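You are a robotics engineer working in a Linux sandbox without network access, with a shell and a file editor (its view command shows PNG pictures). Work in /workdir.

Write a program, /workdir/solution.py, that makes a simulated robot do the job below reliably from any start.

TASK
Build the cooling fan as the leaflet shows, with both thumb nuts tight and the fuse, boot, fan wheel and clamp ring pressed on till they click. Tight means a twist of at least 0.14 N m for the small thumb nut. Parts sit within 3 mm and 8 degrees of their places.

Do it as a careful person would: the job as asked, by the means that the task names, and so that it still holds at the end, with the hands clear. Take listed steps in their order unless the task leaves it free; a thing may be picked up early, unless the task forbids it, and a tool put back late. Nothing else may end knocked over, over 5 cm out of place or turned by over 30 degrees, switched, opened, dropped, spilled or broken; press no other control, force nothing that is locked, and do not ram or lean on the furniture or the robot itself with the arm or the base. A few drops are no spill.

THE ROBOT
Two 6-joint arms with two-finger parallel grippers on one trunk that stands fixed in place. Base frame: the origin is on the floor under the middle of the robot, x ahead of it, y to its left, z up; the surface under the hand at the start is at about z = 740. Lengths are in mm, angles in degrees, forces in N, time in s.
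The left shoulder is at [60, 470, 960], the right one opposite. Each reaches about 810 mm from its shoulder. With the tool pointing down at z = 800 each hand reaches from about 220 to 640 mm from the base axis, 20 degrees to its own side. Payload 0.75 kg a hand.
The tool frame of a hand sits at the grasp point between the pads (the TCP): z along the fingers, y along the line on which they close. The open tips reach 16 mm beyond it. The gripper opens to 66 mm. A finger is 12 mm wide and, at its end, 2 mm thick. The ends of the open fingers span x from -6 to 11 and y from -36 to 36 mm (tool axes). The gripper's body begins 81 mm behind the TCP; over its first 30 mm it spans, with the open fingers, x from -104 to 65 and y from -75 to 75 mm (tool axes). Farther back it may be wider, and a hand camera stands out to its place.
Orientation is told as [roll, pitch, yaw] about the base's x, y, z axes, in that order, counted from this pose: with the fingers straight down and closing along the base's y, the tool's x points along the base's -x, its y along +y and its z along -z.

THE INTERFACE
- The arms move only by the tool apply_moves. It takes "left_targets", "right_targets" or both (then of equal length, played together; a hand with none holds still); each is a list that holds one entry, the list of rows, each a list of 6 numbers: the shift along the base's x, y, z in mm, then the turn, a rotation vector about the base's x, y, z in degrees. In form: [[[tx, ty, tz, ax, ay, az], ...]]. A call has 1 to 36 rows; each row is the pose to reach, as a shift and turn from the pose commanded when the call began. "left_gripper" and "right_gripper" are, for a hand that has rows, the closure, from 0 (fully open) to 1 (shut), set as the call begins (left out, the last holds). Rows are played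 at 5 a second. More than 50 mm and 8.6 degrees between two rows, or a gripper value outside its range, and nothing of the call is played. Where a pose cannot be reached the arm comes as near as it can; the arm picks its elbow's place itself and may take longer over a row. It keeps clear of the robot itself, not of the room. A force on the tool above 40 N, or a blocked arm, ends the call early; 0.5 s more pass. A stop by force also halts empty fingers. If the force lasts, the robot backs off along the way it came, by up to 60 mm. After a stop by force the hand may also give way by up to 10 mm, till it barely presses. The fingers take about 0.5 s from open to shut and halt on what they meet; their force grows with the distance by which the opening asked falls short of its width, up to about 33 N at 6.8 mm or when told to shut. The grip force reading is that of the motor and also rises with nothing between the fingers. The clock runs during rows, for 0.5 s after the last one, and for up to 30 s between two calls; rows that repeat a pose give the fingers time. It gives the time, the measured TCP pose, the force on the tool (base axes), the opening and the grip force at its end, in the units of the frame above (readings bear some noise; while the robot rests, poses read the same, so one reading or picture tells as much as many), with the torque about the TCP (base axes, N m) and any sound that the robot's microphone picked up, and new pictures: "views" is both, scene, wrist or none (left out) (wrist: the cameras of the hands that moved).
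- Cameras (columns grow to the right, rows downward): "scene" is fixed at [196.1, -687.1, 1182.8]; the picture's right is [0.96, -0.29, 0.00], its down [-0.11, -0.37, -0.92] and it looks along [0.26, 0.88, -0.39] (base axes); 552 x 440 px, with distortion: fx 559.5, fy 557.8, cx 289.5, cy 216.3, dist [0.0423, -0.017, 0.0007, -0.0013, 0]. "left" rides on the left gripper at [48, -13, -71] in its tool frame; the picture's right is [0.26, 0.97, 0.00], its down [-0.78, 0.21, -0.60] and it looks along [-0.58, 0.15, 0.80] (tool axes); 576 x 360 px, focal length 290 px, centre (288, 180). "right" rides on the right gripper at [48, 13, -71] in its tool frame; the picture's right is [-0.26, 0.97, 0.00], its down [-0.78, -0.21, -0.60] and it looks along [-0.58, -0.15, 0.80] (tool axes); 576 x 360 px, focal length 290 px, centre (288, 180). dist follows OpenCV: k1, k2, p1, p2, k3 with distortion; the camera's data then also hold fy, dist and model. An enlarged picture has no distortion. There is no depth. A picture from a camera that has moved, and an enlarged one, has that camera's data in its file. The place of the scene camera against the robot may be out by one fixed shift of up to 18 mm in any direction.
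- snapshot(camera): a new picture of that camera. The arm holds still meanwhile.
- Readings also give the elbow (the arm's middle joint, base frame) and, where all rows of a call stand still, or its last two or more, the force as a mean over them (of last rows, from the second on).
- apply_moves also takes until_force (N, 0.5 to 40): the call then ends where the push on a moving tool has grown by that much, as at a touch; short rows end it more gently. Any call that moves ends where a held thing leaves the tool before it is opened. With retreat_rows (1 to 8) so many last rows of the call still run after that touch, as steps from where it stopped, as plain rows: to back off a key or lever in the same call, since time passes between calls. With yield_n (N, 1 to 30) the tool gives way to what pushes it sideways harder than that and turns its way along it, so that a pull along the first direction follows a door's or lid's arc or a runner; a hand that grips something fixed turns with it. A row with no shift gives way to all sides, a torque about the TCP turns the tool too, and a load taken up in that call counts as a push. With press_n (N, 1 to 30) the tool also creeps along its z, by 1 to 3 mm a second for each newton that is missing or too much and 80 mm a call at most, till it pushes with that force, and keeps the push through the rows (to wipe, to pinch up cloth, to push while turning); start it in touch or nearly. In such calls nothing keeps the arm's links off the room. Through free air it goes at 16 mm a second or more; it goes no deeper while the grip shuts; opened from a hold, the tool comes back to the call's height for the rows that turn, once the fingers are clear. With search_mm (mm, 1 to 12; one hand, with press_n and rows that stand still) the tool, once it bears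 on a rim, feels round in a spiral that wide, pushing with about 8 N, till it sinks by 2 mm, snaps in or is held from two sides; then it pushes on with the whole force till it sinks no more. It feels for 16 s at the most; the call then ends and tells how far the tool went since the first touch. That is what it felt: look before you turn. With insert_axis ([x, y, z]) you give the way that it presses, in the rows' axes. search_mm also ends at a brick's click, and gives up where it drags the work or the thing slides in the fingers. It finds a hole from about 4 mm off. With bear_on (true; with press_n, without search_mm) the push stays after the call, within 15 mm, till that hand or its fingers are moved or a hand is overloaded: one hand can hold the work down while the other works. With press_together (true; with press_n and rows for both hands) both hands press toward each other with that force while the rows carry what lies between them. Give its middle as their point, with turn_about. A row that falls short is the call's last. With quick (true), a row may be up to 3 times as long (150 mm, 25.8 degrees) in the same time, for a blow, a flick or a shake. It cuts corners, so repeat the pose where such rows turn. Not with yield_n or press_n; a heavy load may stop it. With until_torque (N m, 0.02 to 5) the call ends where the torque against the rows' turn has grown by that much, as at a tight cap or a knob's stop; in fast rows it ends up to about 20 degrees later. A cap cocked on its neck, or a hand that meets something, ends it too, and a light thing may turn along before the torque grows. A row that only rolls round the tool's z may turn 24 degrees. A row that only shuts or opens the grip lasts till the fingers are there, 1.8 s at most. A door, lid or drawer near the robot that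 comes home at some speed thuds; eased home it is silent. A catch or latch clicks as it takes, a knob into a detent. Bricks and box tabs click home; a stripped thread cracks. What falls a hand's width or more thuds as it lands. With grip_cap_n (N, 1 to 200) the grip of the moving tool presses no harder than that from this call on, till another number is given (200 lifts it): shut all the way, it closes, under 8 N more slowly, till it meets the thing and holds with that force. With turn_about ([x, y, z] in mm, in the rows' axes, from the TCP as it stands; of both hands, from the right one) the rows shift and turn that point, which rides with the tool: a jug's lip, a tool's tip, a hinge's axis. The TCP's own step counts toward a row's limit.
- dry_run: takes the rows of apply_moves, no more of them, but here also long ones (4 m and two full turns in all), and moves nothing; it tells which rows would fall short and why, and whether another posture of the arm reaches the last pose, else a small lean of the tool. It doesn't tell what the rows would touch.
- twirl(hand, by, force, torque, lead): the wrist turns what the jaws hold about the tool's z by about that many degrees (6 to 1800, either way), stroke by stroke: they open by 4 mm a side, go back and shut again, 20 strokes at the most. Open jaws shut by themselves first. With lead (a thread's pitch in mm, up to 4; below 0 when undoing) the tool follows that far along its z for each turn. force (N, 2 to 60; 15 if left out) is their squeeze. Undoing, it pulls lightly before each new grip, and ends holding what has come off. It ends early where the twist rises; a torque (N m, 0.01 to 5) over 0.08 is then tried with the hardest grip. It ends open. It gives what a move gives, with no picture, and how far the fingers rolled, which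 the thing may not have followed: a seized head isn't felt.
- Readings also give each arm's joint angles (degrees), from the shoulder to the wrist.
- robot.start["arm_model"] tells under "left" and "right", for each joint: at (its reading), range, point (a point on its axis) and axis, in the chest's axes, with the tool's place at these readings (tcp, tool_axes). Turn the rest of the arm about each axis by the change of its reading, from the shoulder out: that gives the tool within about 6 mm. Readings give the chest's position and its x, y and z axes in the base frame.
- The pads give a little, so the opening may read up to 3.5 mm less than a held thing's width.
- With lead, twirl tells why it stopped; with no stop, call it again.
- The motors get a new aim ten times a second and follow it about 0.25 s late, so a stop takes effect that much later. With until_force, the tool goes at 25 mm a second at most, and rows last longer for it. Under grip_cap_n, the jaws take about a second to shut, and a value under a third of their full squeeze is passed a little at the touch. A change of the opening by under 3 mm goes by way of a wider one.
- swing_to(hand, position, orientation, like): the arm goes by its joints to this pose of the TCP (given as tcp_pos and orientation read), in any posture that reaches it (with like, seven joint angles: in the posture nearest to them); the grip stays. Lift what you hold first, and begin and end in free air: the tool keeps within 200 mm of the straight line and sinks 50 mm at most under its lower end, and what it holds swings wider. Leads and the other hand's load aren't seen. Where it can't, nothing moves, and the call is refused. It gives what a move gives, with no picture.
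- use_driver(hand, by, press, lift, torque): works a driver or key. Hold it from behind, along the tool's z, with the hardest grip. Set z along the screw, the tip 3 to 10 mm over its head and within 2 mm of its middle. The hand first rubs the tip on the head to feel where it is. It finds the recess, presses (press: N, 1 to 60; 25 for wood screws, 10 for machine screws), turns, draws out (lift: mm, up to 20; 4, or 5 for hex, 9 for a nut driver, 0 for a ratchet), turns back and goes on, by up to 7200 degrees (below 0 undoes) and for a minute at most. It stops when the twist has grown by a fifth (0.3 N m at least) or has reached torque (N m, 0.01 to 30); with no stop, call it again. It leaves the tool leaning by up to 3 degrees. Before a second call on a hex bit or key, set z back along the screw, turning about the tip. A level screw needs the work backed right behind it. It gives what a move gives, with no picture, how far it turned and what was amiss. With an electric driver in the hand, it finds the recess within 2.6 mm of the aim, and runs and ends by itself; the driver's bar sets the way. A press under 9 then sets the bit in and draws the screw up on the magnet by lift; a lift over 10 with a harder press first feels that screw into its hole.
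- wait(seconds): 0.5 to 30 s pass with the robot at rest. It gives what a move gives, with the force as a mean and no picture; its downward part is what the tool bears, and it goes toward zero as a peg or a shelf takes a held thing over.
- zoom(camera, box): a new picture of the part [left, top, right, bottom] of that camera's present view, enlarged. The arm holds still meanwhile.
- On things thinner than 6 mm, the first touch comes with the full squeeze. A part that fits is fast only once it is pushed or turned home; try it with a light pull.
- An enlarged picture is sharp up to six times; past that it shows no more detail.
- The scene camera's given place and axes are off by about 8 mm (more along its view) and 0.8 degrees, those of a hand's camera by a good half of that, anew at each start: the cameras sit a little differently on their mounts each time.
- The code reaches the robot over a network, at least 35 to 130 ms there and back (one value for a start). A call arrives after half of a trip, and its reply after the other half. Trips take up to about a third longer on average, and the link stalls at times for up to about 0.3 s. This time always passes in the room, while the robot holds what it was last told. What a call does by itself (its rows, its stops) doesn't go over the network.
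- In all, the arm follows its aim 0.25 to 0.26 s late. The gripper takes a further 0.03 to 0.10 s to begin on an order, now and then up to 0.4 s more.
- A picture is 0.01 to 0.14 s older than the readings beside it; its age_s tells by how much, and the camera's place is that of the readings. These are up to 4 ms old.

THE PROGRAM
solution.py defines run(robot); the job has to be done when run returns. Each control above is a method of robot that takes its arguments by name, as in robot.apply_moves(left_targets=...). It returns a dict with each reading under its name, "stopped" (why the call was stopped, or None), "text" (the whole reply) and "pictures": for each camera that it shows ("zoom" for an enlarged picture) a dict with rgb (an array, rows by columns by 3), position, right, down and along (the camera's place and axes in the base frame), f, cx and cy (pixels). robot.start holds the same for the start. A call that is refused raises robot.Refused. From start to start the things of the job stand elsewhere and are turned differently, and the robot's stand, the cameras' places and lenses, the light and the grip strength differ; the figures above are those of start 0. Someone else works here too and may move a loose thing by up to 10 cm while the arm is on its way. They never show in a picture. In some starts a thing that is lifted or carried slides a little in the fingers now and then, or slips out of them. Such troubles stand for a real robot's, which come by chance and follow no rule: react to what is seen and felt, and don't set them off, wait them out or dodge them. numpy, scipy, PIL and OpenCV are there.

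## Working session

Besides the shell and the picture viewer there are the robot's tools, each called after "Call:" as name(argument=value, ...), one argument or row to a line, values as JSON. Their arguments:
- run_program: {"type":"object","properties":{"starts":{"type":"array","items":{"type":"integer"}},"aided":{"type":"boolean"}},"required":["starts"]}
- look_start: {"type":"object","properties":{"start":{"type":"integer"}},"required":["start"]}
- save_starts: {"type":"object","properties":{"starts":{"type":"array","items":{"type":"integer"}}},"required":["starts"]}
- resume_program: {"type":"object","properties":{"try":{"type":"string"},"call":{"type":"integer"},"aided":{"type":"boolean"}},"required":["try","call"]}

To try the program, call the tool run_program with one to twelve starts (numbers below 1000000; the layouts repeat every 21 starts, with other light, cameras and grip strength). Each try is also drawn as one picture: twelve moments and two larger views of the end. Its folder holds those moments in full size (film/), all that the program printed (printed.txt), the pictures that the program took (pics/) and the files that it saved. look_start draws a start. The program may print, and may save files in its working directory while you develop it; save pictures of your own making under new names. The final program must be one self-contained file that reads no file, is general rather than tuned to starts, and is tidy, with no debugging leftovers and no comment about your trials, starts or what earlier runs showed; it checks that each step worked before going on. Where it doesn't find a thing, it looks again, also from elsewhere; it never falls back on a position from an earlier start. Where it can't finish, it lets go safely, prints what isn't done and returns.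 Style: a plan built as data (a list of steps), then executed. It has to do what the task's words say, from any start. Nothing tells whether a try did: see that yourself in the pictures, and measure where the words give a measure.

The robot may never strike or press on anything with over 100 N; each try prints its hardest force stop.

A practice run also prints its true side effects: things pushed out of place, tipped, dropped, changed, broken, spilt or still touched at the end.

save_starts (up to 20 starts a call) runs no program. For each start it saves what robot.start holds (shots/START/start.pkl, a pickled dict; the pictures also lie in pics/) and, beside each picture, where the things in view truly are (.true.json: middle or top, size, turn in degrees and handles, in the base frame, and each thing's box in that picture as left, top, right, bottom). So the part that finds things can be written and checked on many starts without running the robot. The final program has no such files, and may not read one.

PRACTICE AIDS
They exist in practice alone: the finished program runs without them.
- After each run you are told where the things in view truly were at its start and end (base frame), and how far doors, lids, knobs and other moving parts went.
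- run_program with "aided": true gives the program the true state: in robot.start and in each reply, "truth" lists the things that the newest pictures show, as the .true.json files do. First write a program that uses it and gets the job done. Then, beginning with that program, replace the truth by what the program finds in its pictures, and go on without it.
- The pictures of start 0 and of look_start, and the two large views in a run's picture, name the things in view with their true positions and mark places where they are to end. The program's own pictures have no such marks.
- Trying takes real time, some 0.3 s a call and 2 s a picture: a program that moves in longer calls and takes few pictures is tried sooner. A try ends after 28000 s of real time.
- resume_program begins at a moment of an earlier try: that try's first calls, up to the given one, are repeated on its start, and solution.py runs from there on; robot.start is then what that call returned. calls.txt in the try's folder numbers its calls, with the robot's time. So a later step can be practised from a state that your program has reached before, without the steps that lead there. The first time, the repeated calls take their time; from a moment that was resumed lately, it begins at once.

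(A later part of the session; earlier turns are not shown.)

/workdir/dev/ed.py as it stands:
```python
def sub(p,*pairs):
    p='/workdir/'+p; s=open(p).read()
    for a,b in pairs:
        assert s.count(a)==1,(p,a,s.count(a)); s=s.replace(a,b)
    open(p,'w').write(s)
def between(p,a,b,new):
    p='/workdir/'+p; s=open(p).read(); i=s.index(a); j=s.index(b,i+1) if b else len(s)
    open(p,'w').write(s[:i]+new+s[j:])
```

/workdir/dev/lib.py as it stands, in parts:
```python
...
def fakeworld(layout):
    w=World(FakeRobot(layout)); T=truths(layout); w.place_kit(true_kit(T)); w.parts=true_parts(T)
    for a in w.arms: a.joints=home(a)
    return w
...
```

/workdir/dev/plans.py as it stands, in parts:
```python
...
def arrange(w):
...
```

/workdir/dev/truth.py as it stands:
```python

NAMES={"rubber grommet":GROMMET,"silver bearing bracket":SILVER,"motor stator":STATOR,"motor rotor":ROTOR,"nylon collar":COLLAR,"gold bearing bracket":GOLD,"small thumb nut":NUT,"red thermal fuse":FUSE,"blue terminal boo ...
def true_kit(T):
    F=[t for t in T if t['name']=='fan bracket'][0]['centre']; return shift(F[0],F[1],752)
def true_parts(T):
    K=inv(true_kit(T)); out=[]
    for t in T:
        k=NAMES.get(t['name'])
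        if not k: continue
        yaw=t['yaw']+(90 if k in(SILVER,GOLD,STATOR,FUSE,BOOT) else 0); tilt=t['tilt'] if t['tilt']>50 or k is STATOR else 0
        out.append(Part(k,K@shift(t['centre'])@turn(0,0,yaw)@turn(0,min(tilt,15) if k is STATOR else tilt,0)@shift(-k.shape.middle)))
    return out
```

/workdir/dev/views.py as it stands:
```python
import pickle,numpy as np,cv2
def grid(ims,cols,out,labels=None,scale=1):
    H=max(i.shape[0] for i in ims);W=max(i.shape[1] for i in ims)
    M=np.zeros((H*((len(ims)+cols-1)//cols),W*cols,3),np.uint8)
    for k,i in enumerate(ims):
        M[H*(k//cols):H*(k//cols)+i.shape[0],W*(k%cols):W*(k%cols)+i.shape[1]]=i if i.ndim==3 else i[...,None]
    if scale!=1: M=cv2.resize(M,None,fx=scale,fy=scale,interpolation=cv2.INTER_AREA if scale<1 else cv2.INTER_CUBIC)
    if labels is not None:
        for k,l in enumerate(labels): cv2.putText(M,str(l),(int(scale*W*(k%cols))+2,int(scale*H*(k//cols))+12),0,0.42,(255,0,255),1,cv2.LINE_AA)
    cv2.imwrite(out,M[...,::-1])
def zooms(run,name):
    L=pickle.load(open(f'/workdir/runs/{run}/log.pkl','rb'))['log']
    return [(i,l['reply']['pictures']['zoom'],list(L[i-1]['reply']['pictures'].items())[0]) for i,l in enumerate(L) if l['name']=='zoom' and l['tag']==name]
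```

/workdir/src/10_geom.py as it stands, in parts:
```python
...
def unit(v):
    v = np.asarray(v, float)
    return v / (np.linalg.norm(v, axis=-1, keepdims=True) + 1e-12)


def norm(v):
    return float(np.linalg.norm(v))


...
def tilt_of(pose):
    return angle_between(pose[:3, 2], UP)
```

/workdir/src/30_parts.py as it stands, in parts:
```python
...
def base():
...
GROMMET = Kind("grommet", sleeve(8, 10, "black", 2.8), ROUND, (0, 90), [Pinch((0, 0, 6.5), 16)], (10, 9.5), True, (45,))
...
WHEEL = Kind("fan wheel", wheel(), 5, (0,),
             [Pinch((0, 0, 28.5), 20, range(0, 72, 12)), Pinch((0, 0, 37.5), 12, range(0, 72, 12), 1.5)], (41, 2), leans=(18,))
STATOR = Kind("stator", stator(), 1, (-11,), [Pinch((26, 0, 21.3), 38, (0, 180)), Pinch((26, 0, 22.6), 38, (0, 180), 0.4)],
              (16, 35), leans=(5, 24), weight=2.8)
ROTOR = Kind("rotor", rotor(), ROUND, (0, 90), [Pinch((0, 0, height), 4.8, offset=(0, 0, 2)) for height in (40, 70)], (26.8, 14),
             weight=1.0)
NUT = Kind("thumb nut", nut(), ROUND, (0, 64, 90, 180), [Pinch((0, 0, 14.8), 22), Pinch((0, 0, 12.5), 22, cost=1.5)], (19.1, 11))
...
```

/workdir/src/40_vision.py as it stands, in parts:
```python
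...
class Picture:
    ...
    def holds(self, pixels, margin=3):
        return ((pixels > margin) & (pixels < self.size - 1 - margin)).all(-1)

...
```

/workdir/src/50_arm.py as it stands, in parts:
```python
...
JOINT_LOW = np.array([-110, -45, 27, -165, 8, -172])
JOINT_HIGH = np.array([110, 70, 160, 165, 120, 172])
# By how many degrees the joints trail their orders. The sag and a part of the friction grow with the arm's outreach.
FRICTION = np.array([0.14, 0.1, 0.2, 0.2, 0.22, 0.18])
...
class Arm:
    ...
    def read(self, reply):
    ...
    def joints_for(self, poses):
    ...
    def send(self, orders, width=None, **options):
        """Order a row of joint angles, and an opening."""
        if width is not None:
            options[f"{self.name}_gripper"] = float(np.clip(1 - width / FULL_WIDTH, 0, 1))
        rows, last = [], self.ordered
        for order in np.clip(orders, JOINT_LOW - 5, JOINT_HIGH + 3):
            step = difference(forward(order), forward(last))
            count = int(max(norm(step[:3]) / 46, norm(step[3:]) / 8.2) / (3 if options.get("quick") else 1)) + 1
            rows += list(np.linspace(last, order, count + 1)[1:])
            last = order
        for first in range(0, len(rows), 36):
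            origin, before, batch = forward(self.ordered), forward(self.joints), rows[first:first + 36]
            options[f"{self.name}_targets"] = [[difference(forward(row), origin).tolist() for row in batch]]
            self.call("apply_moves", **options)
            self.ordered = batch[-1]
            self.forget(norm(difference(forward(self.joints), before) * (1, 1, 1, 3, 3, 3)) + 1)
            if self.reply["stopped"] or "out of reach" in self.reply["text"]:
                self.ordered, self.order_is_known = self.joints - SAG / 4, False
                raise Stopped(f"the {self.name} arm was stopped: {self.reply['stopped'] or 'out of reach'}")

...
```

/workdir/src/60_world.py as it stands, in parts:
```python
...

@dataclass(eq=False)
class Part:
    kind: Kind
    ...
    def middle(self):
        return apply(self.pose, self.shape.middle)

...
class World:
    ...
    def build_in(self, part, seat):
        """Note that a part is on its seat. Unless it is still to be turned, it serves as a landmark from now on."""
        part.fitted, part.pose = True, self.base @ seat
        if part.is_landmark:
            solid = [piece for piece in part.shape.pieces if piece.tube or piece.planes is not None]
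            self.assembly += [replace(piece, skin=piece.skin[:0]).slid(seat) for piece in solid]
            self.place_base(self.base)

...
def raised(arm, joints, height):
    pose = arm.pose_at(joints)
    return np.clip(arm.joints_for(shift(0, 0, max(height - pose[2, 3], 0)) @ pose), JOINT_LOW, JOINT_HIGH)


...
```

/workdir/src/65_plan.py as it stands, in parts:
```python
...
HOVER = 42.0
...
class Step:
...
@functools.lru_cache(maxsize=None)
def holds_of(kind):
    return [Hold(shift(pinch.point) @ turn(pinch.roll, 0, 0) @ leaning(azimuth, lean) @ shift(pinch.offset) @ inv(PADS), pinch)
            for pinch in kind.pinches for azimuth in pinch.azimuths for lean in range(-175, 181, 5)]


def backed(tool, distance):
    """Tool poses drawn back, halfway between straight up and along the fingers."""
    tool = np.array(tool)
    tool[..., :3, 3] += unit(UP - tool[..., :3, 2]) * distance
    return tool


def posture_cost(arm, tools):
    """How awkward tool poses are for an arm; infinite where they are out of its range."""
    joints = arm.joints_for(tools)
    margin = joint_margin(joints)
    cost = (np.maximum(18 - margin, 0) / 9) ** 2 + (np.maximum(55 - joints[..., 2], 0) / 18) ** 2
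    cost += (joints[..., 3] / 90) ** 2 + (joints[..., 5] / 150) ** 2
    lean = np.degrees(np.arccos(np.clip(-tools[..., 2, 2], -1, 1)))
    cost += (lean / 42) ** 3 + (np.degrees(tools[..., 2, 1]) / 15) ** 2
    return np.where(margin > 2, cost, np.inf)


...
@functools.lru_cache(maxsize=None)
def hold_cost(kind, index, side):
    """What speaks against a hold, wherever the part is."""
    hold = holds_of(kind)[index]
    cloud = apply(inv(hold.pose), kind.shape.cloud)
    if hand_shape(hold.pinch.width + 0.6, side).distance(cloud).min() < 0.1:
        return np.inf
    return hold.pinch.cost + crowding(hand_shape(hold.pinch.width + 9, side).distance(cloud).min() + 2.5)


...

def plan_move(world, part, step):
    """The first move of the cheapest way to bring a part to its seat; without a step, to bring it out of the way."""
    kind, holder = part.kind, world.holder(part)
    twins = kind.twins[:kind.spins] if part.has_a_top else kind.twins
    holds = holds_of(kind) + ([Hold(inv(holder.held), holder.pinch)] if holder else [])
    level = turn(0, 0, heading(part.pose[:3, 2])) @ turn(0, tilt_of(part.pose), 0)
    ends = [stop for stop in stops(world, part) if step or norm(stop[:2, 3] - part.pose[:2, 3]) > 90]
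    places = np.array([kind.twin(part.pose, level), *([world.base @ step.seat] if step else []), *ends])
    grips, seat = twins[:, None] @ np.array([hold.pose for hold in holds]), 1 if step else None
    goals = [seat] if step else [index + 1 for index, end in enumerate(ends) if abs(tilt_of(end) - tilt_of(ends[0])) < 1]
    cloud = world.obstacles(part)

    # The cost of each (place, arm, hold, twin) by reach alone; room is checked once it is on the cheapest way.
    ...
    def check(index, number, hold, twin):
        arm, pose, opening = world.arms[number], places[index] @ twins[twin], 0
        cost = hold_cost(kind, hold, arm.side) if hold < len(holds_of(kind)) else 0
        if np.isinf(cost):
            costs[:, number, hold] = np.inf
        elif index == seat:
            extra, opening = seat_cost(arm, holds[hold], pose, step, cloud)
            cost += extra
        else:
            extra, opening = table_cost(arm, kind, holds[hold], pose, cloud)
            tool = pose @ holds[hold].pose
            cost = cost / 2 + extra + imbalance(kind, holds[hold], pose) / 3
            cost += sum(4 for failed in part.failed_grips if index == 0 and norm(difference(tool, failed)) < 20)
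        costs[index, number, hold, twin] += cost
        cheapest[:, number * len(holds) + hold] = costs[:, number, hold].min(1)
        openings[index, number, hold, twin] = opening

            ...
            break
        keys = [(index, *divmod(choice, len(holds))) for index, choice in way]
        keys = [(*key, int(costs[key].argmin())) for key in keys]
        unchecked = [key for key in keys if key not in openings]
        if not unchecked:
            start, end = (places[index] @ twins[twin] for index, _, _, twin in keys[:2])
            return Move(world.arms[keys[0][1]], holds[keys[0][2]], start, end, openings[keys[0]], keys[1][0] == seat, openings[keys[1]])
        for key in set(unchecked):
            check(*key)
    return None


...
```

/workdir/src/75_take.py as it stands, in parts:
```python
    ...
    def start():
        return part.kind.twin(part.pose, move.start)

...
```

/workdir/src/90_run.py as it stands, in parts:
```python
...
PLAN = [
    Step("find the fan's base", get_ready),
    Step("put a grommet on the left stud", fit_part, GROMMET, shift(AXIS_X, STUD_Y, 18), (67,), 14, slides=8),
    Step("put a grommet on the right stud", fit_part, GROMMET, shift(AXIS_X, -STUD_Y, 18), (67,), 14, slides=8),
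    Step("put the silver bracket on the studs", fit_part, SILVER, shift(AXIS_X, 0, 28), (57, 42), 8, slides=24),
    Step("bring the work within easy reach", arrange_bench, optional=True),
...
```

```bash
cd /workdir/dev; export OMP_NUM_THREADS=1; cat > marg.py <<'EOF'
from lib import *
from plans import arrange
S=sys.modules['sol']
def upto(L,kind):
    w=fakeworld(L)
    for st in PLAN:
        if st.action is arrange_bench: arrange(w)
        if not st.gates: continue
        if st.kind is kind: return w,st
        w.build_in([p for p in w.parts if p.kind is st.kind and not p.fitted][0],st.seat)
def margin(w,p,st):
    lo,hi=-8,40
    for _ in range(5):
        m=(lo+hi)/2
        for a in w.arms: a.error[6:8]=m*unit((a.shoulder[:3,3]-p.middle)[:2])
        r=plan_move(w,p,None)
        if r: lo=m; best=r
        else: hi=m
    return lo
if __name__=='__main__':
  for L,kind in ((8,GROMMET),(14,STATOR),(18,WHEEL),(19,NUT),(16,ROTOR)):
    w,st=upto(L,kind); p=max([p for p in w.parts if p.kind is kind],key=lambda p:min(norm(p.middle-a.shoulder[:3,3]) for a in w.arms))
    m=plan_move(w,p,st); T=m.start@m.hold.pose
    print(L,kind.name,p.middle.round(),w.base[:2,3].round(),[round(norm((p.middle-a.shoulder[:3,3])[:2])) for a in w.arms],m.arm.joints_for(T).round(),m.arm.joints_for(backed(T,HOVER)).round(),'lean',round(180-tilt_of(T)),end=' margins ')
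    for low in (27,22):
        JOINT_LOW[2]=low; print(margin(w,p,st),end=' ')
    JOINT_LOW[2]=27; print()
EOF
python marg.py
```

```text
8 grommet [107.   8.   5.] [0. 0.] [719, 742] [ -38.   67.   44.  -10.   30. -166.] [ -37.   58.   53.  -10.   29. -165.] lean 40 margins 2.5 2.5 
14 stator [ 73. 245.  20.] [-27. -26.] [614, 925] [-10.  67.  34. -32.  78.  92.] [ -9.  63.  33. -31.  82.  90.] lean 31 margins 2.5 2.5 
18 fan wheel [ 115. -255.   20.] [-28.  18.] [907, 742] [ 27.  67.  43. -14.  21.  17.] [ 28.  58.  54. -16.  19.  19.] lean 50 margins 11.5 11.5 
19 thumb nut [-120.  -80.   10.] [-16.  13.] [621, 590] [-53.  54.  60.   4.  47. -10.] [-53.  49.  62.   4.  50. -10.] lean 20 margins 38.5 38.5 
16 rotor [  91. -133.   41.] [0. 0.] [771, 743] [ 39.  62.  49. -27.  17.  31.] [ 39.  53.  58. -29.  16.  34.] lean 55 margins 25.0 25.0 
```

```bash
cd /workdir; python - <<'EOF'
exec(open('/workdir/dev/ed.py').read())
sub('src/50_arm.py',("""JOINT_HIGH = np.array([110, 70, 160, 165, 120, 172])
""","""JOINT_HIGH = np.array([110, 71.4, 160, 165, 120, 172])
ORDER_LIMITS = JOINT_LOW - 5, np.array([113, 69.8, 163, 168, 123, 174])
"""),("np.clip(orders, JOINT_LOW - 5, JOINT_HIGH + 3)","np.clip(orders, *ORDER_LIMITS)"))
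sub('src/65_plan.py',("def holds_of(kind):","def holds_of(kind, phase):"),
("for lean in range(-175, 181, 5)]","for lean in np.arange(-180 + phase, 180, 5)]"),
("    cost = (np.maximum(18 - margin, 0) / 9) ** 2 + (np.maximum(55 - joints[..., 2], 0) / 18) ** 2\n    cost += (joints[..., 3] / 90) ** 2 + (joints[..., 5] / 150) ** 2\n",
 "    cost = (np.maximum(19 - margin, 0) / 9) ** 2 + np.maximum(7 - margin, 0) ** 2 / 3\n    cost += (np.maximum(55 - joints[..., 2], 0) / 18) ** 2 + (joints[..., 3] / 90) ** 2 + (joints[..., 5] / 150) ** 2\n"),
('''def hold_cost(kind, index, side):
    """What speaks against a hold, wherever the part is."""
    hold = holds_of(kind)[index]
''','''def hold_cost(kind, hold, side):
    """What speaks against a hold, wherever the part is."""
'''),
('''@dataclass
class Hold:''','''@dataclass(eq=False)
class Hold:'''),
('''def plan_move(world, part, step):
    """The first move of the cheapest way to bring a part to its seat; without a step, to bring it out of the way."""
''','''def plan_move(world, part, step, phase=0.0):
    """The first move of the cheapest way to bring a part to its seat; without a step, to bring it out of the way.

    If there is none, leans of the hand between the usual ones are tried, by a phase in degrees.
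    """
'''),
("holds = holds_of(kind) + (","holds = holds_of(kind, phase) + ("),
("hold_cost(kind, hold, arm.side) if hold < len(holds_of(kind)) else 0","hold_cost(kind, holds[hold], arm.side) if hold < len(holds_of(kind, phase)) else 0"),
('''            check(*key)
    return None
''','''            check(*key)
    return plan_move(world, part, step, phase + 1.25) if phase < 3 and not holder else None
'''))
sub('src/60_world.py',("@ pose), JOINT_LOW, JOINT_HIGH)","@ pose), JOINT_LOW, JOINT_HIGH)"))
EOF
grep -n "holds_of" src/*.py | cut -c1-80; cd dev; export OMP_NUM_THREADS=1; sed -i 's/for low in (27,22)/for low in (27,)/' marg.py; (python marg.py > /tmp/p1.txt 2>&1 &  python dry.py 2119 2108 2114 2118 > /tmp/p2.txt 2>&1; wait); cat /tmp/p1.txt /tmp/p2.txt | cut -c1-200
```

```text
src/65_plan.py:48:def holds_of(kind, phase):
src/65_plan.py:162:    holds = holds_of(kind, phase) + ([Hold(inv(holder.held), 
src/65_plan.py:189:        cost = hold_cost(kind, holds[hold], arm.side) if hold
8 grommet [107.   8.   5.] [0. 0.] [719, 742] [ -38.   67.   44.  -10.   30. -166.] [ -37.   58.   53.  -10.   29. -165.] lean 40 margins 11.5 
14 stator [ 73. 245.  20.] [-27. -26.] [614, 925] [-10.  67.  34. -32.  78.  92.] [ -9.  63.  33. -31.  82.  90.] lean 31 margins 4.0 
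18 fan wheel [ 115. -255.   20.] [-28.  18.] [907, 742] [  27.   66.   45.  -15.   19. -162.] [  28.   57.   56.  -17.   17. -159.] lean 50 margins 17.5 
19 thumb nut [-120.  -80.   10.] [-16.  13.] [621, 590] [-53.  54.  60.   4.  47. -10.] [-53.  49.  62.   4.  50. -10.] lean 20 margins 38.5 
16 rotor [  91. -133.   41.] [0. 0.] [771, 743] [ 35.  62.  48.  29.  17. -34.] [ 34.  53.  58.  32.  17. -37.] lean 55 margins 28.0 
2119 L19 22s grasps 8 4:dragl | 9:lost | 9:TROUBLE there is no way to take the thumb nut [carry_out, fit_part, make_room] | 9:lost | 9:TROUBLE there is no way to take the thumb nut [carry_out, fit_par
2108 L8 11s grasps 1 2:lost | 2:TROUBLE there is no way to take the grommet [carry_out, fit_part, make_room] | 2:lost | 2:TROUBLE there is no way to take the grommet [carry_out, fit_part, make_room] |
2114 L14 4s grasps 3 4:dragr | 5:lost | 5:TROUBLE there is no way to take the stator [carry_out, fit_part, make_room] | 5:lost | 5:TROUBLE there is no way to take the stator [carry_out, fit_part, make
2118 L18 29s grasps 19 4:dragl
```

```bash
cd /workdir; wc -l src/*; ls dev
```

```text
    99 src/10_geom.py
   177 src/20_shape.py
   205 src/30_parts.py
    87 src/35_hand.py
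   233 src/40_vision.py
   310 src/50_arm.py
   322 src/60_world.py
   238 src/65_plan.py
   355 src/70_find.py
   263 src/75_take.py
    78 src/78_bench.py
   232 src/80_skills.py
    79 src/85_nuts.py
    86 src/90_run.py
  2764 total
at597.py
base.py
cal.pkl
cal1.py
cal2.py
capseat.py
det0.py
det1.py
det2.py
det3.py
det4.py
det5.py
dry.py
ed.py
fake.py
geo1.py
geo2.py
geo3.py
geo4.py
geo5.py
geo6.py
geo7.py
geo8.py
harness.py
harness_old.py
kin.py
lib.py
lint.py
marg.py
plans.py
reach.py
replay.py
showpart.py
tab1.py
tb1.py
truefits.pkl
truth.py
views.py
why.py
x1.py
x2.py
x3.py
x4.py
x5.py
x6.py
x7.py
```

```bash
cd /workdir; cat src/65_plan.py; cat dev/dry.py
```

```text
# ---------------------------------------------------------------------------
# Choosing arms and holds, with stops on the table where a part has to be turned or handed over
# ---------------------------------------------------------------------------

HOVER = 42.0
STOP_COST = 9.0


@dataclass(eq=False)
class Hold:
    """The pose of the tool in a part's frame."""
    pose: np.ndarray
    pinch: Pinch


@dataclass
class Move:
    """An arm takes a part at start and leaves it at end, which is its seat or a stop on the way."""
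    arm: Arm
    hold: Hold
    start: np.ndarray
    end: np.ndarray
    opening: float
    is_last: bool
    let_go: float


@dataclass
class Step:
    """A step of the plan; its action is called till it tells that the step is done.

    A part goes down past some heights over its seat at which it may catch, pushed with up to force.
    It may slide the last mm by itself, or it may have to click.
    """
    task: str
    action: callable
    kind: Kind = None
    seat: np.ndarray = None
    gates: tuple = ()
    force: float = 0.0
    slides: float = 0.0
    clicks: bool = False
    optional: bool = False


@functools.lru_cache(maxsize=None)
def holds_of(kind, phase):
    return [Hold(shift(pinch.point) @ turn(pinch.roll, 0, 0) @ leaning(azimuth, lean) @ shift(pinch.offset) @ inv(PADS), pinch)
            for pinch in kind.pinches for azimuth in pinch.azimuths for lean in np.arange(-180 + phase, 180, 5)]


def backed(tool, distance):
    """Tool poses drawn back, halfway between straight up and along the fingers."""
    tool = np.array(tool)
    tool[..., :3, 3] += unit(UP - tool[..., :3, 2]) * distance
    return tool


def posture_cost(arm, tools):
    """How awkward tool poses are for an arm; infinite where they are out of its range."""
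    joints = arm.joints_for(tools)
    margin = joint_margin(joints)
    cost = (np.maximum(19 - margin, 0) / 9) ** 2 + np.maximum(7 - margin, 0) ** 2 / 3
    cost += (np.maximum(55 - joints[..., 2], 0) / 18) ** 2 + (joints[..., 3] / 90) ** 2 + (joints[..., 5] / 150) ** 2
    lean = np.degrees(np.arccos(np.clip(-tools[..., 2, 2], -1, 1)))
    cost += (lean / 42) ** 3 + (np.degrees(tools[..., 2, 1]) / 15) ** 2
    return np.where(margin > 2, cost, np.inf)


def overload(arm, kind, tools):
    """By how many degrees of sag a part's weight would take the shoulder past what it lifts with ease."""
    lever = np.linalg.norm(tools[:, :2, 3] - arm.shoulder[:2, 3], axis=1) / 1000
    return np.maximum(SAG[1] * outreach(arm.joints_for(tools)) + kind.weight * lever / STIFFNESS[1] - MOST_SAG, 0)


def imbalance(kind, hold, pose):
    """How hard a part's weight would try to swing it in the fingers, beyond what they bear with ease."""
    lever = pose[:2, :3] @ (kind.shape.cloud.mean(0) - hold.pinch.point)
    return kind.weight * max(norm(lever) - 20, 0)


def crowding(room):
    return np.inf if room < 0.3 else max(4 - room, 0) ** 2 / 2


def hand_gaps(arm, width, tools, cloud):
    return np.min([gap(arm.shape(min(width, FULL_WIDTH)), tool, cloud) for tool in tools], 0)


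@functools.lru_cache(maxsize=None)
def hold_cost(kind, hold, side):
    """What speaks against a hold, wherever the part is."""
    cloud = apply(inv(hold.pose), kind.shape.cloud)
    if hand_shape(hold.pinch.width + 0.6, side).distance(cloud).min() < 0.1:
        return np.inf
    return hold.pinch.cost + crowding(hand_shape(hold.pinch.width + 9, side).distance(cloud).min() + 2.5)


def table_cost(arm, kind, hold, pose, cloud):
    """The cost of taking or leaving a part that rests at a pose, and the opening to do it with."""
    tools = [backed(pose @ hold.pose, distance) for distance in (0, 5, 12, 25, HOVER)]
    options, trunk = [], min(trunk_gap(arm, joints) for joints in arm.joints_for(tools)) / 3 + 4
    if pose[2, 3] > 60 and gap(arm.shape(hold.pinch.width), tools[0], cloud)[1] < 0.2:
        return np.inf, 0
    for spare in (14, 8):
        floor, room = hand_gaps(arm, hold.pinch.width + spare, tools, cloud)
        own = hand_gaps(arm, hold.pinch.width + spare, tools[1:3], apply(pose, kind.shape.cloud))[1]
        body = apply(tools[0], arm.shape().cloud[arm.shape().cloud[:, 2] < -30])
        room = min(room, trunk, own + 1, floor + 3, (body[:, 2] - ground(body, 5)).min() - 4)
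        options.append((crowding(room) + (14 - spare) / 4, hold.pinch.width + spare))
        if options[0][0] < 1.5:
            break
    return min(options)


def seat_cost(arm, hold, seat, step, cloud):
    """The cost of lowering a part, letting go and drawing back, and how far above its seat to let go."""
    width, options = hold.pinch.width, [(np.inf, 0)]
    heights = np.arange(0, step.gates[0] + 9, 4.0)
    rooms = np.minimum.accumulate([min(gap(arm.shape(width), shift(0, 0, z) @ seat @ hold.pose, cloud)) for z in heights[::-1]])
    for z, room in zip(heights, rooms[::-1]):
        early = z * (2 if step.clicks else 0.25)
        if z <= step.slides and early + crowding(room + 1) < min(options)[0]:
            away = [backed(shift(0, 0, z) @ seat @ hold.pose, distance) for distance in (0, 6, 14, 26, HOVER)]
            options.append((early + crowding(min(room, *hand_gaps(arm, width + 4, away, cloud) + 1) + 1), z))
    return min(options)


def free_spots(world, part):
    """Some places on the bench with room for a part."""
    others, radius = world.obstacles(part), part.shape.radius
    others = others[others[:, 2] > ground(others) + 1][::4, :2]
    spots = np.array([(x, y, 0) for x in range(-300, 81, 20) for y in range(-380, 381, 20)], float)
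    spots[:, 2] = ground(spots)
    ahead, aside = apply(inv(world.robot_base), spots)[:, :2].T
    level = ground(spots, radius + 12) == ground(spots, -radius - 12)
    free = cKDTree(others).query(spots[:, :2])[0] - radius
    merit = np.where(level & (free > 12) & (ahead > 270), 2 * np.minimum(free, 60), -1e6)
    chosen = {int(np.argmax(merit - np.hypot(ahead - x, aside - y))) for x, y in ((330, 0), (420, 0), (400, 200), (400, -200))}
    return spots[sorted(chosen)]


def steady_tilts(kind):
    return [tilt for tilt in kind.tilts if (kind, tilt) != (ROTOR, 0)]


def stops(world, part):
    """Poses in which a part may be put down."""
    kind = part.kind
    return [kind.lying(spot, yaw, tilt) for spot in free_spots(world, part) for tilt in steady_tilts(kind)
            for yaw in range(0, 360 // (kind.spins if tilt % 180 == 0 else 1), 30)]


def plan_move(world, part, step, phase=0.0):
    """The first move of the cheapest way to bring a part to its seat; without a step, to bring it out of the way.

    If there is none, leans of the hand between the usual ones are tried, by a phase in degrees.
    """
    kind, holder = part.kind, world.holder(part)
    twins = kind.twins[:kind.spins] if part.has_a_top else kind.twins
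    holds = holds_of(kind, phase) + ([Hold(inv(holder.held), holder.pinch)] if holder else [])
    level = turn(0, 0, heading(part.pose[:3, 2])) @ turn(0, tilt_of(part.pose), 0)
    ends = [stop for stop in stops(world, part) if step or norm(stop[:2, 3] - part.pose[:2, 3]) > 90]
    places = np.array([kind.twin(part.pose, level), *([world.base @ step.seat] if step else []), *ends])
    grips, seat = twins[:, None] @ np.array([hold.pose for hold in holds]), 1 if step else None
    goals = [seat] if step else [index + 1 for index, end in enumerate(ends) if abs(tilt_of(end) - tilt_of(ends[0])) < 1]
    cloud = world.obstacles(part)

    # The cost of each (place, arm, hold, twin) by reach alone; room is checked once it is on the cheapest way.
    costs, openings = np.full((len(places), 2, len(holds), len(twins)), np.inf, np.float32), {}
    for index, place in enumerate(places):
        tools = (place @ grips).swapaxes(0, 1)
        likely = (tools[..., 2, 2] < (-0.25 if index == seat else -0.5)) & (abs(tools[..., 2, 1]) < (0.75 if index == 0 else 0.25))
        tools = tools[likely]
        above = shift(0, 0, step.gates[0] + 15) @ tools if index == seat else backed(tools, HOVER)
        for number, arm in enumerate(world.arms):
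            costs[index, number][likely] = np.maximum(posture_cost(arm, tools), posture_cost(arm, above))
            costs[index, number][likely] += overload(arm, kind, tools) * (30 if index == seat else 100)
    if holder:
        present = 0, world.arms.index(holder), len(holds) - 1, 0
        costs[0] = costs[:, 1 - present[1], -1] = np.inf
        costs[present] = openings[present] = 0
        costs[1, :, -1] += np.inf if part.needs_new_hold else 0
    cheapest = costs.min(3).reshape(len(places), -1)

    def check(index, number, hold, twin):
        arm, pose, opening = world.arms[number], places[index] @ twins[twin], 0
        cost = hold_cost(kind, holds[hold], arm.side) if hold < len(holds_of(kind, phase)) else 0
        if np.isinf(cost):
            costs[:, number, hold] = np.inf
        elif index == seat:
            extra, opening = seat_cost(arm, holds[hold], pose, step, cloud)
            cost += extra
        else:
            extra, opening = table_cost(arm, kind, holds[hold], pose, cloud)
            tool = pose @ holds[hold].pose
            cost = cost / 2 + extra + imbalance(kind, holds[hold], pose) / 3
            cost += sum(4 for failed in part.failed_grips if index == 0 and norm(difference(tool, failed)) < 20)
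        costs[index, number, hold, twin] += cost
        cheapest[:, number * len(holds) + hold] = costs[:, number, hold].min(1)
        openings[index, number, hold, twin] = opening

    for _ in range(3000):
        way = cheapest_way(cheapest, goals)
        if not way:
            break
        keys = [(index, *divmod(choice, len(holds))) for index, choice in way]
        keys = [(*key, int(costs[key].argmin())) for key in keys]
        unchecked = [key for key in keys if key not in openings]
        if not unchecked:
            start, end = (places[index] @ twins[twin] for index, _, _, twin in keys[:2])
            return Move(world.arms[keys[0][1]], holds[keys[0][2]], start, end, openings[keys[0]], keys[1][0] == seat, openings[keys[1]])
        for key in set(unchecked):
            check(*key)
    return plan_move(world, part, step, phase + 1.25) if phase < 3 and not holder else None


def cheapest_way(costs, goals):
    """The (place, choice) pairs of up to four moves from place 0 to one of some goals, by costs[place, choice]."""
    reached = np.where(np.arange(len(costs)) == 0, 0, np.inf)
    trail, best, way = [], np.inf, []
    for _ in range(4):
        carrying = reached[:, None] + costs
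        leaving = carrying.min(0) + costs
        trail.append((carrying.argmin(0), leaving.argmin(1)))
        reached = leaving.min(1) + STOP_COST
        place = min(goals, key=reached.__getitem__)
        if reached[place] < best:
            best, way = reached[place], []
            for sources, choices in trail[::-1]:
                choice = int(choices[place])
                way = [(int(sources[choice]), choice), (place, choice), *way]
                place = way[0][0]
        reached[[0, *goals]] = np.inf
        if best <= reached.min() + STOP_COST:
            break
    return way
"""Kinematic dry run of the whole plan: no physics, perfect sight."""
import sys,time,traceback
from lib import *
S=sys.modules[World.__module__]
EV=[]; ST=dict(w=None,gap=999,close=0,rng=None,step=0)
def ev(s): EV.append('%d:%s'%(ST['step'],s))
def caller(): return [f.name for f in traceback.extract_stack()[:-2] if f.name not in('follow','glide','send','edge_toward','settle','ffollow','<module>','main','carry_out','fit_part')][-3:]
def ffollow(arm,path,width=None,touching=False,strain=0.0,**k):
    path=np.array(path); others=arm.other.balls()
    g=min(ball_gap(arm.balls(j),others) for j in path); m=joint_margin(path).min(); t=min(trunk_gap(arm,j) for j in path)
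    if g<20: ev('gap%d%s'%(g,caller()))
    if m<-0.5: ev('margin%.1f J%d%s'%(m,np.minimum(path-JOINT_LOW,JOINT_HIGH-path).min(0).argmin(),caller()))
    if t<-6: ev('trunk%d%s'%(t,caller()))
    last=arm.joints; up=0
    for j in path:
        if arm.drag(j)[0][1]>1.96: up+=max(last[1]-j[1],0)
        last=j
    if up>1.5: ev('overlift%.1f%s'%(up,caller()))
    arm.joints=np.clip(path[-1],JOINT_LOW-5,JOINT_HIGH+np.array([3,0,3,3,3,3])); fgrip(arm,width)
def fgrip(arm,width,**k):
    if width is not None: arm.width=width or ST['close']
    arm.squeeze=20; arm.force=np.zeros(3); arm.torque=np.array([0,0,.3]); arm.clicked=arm.other.clicked=True
Arm.follow=ffollow; Arm.grip=fgrip
def fpause(w,s=0):
    for a in w.arms:
        if a.part: a.part.pose=a.pose@a.held
World.pause=fpause; World.look=lambda w,*r:(fpause(w),[None]*len(r))[1]
Arm.zoom=lambda *a:None; Arm.mosaic=lambda *a:None
def fswing(arm,j): arm.joints=j; arm.order_is_known=True
Arm.swing_to=fswing
def jit(p,mm,deg): return nudged(p,ST['rng'].normal(size=6)*(mm,mm,0,deg/3,deg/3,deg))
def finspect(w,arm,part,reach):
    part.pose=jit(part.pose,.5,.7)
    if part.kind.slotted and tilt_of(part.pose)>45: part.slot_seen=True
    return True
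S.inspect=finspect
def fload(w,arm,viewers):
    arm.held=PADS@turn(0,ST['rng'].normal()*1.2,0)@inv(PADS)@arm.held; fpause(w)
    if len(viewers)>1:
        v=arm.other.view_from(arm.other.pose,arm.other.width); sh=v.shows(arm.part.cloud[::8],[(arm.shape(),arm.pose)]).mean()
        if sh<.15 or norm(v.eye-arm.part.middle)>460: ev('blind%.2f'%sh)
    return True
S.measure_load=fload
def fseat(w,part,step): part.pose=part.kind.twin(w.base@step.seat,part.pose); return 0 if part.tamps or ST['rng'].random()>.3 else 5
S.check_seat=fseat
S.refit=lambda w,part,pics,reach,prior: replace(prior,score=.8)
def fslot(part,*a): part.slot_seen=True; return turn(0,0,90*ST['rng'].integers(2))
S.read_slot=fslot
og=S.grasp
def fgrasp(w,part,move): ST['close']=move.hold.pinch.width-.6; og(w,part,move); ST['n']+=1
S.grasp=fgrasp
ot=S.plan_strokes
def fstr(*a): ST['close']=21; return ot(*a)
S.plan_strokes=fstr
od=S.drag_base
def fdrag(w,arm,way): ST['close']=4; od(w,arm,way); ev('drag%s'%arm.name[0])
S.drag_base=fdrag
orec=S.recover
def frec(w):
    e=sys.exc_info()[1]; ev('TROUBLE %s %s'%(e,[x.name for x in traceback.extract_tb(e.__traceback__)][-3:])); orec(w)
S.recover=frec
World.lose=lambda w,p: ev('lost')
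def main(s):
    rng=ST['rng']=np.random.default_rng(s); w=fakeworld(s%21); EV.clear(); t=time.time(); ST['n']=0; ST['step']=0
    for a in w.arms:
        a.error[:9]=rng.normal(size=9)*np.r_[1.4,.4,.7,2.3,1.4,2,9,9,5]; a.order_is_known=True
        if s>=2100: a.error[6:8]=(14 if s<4200 else -14)*unit(a.shoulder[:2,3])
        for x in ((-15, 44, 370), (20, 38, 330), (0, 30, 280)): stand_back(w,a,*x)
        travel(w,a,home(a))
    parts=w.parts; w.parts=[]; cells,io=bench_cells(w,30); cells=cells[io]
    try: overlook(w,cells[(abs(cells[:, 1]) < 390) & (cells[:, 0] > -300)], 8, 360)
    except Trouble as e: ev('SURVEY %s'%e)
    w.parts=parts
    for ST['step'],step in list(enumerate(PLAN))[1:]:
        tr=carry_out(w,step)
        if tr:
            ev('GIVEUP %s'%tr)
            if not step.optional: break
    withdraw(w)
    out=[k+('x%d'%n if n>1 else '') for k,n in ((k,len(list(g))) for k,g in itertools.groupby(EV))]
    print(s,'L%d'%(s%21),'%ds'%(time.time()-t),'grasps',ST['n'],' | '.join(out[:14]).replace("'",''),flush=True)
if __name__=='__main__':
    for s in map(int,sys.argv[1:]): main(s)
```

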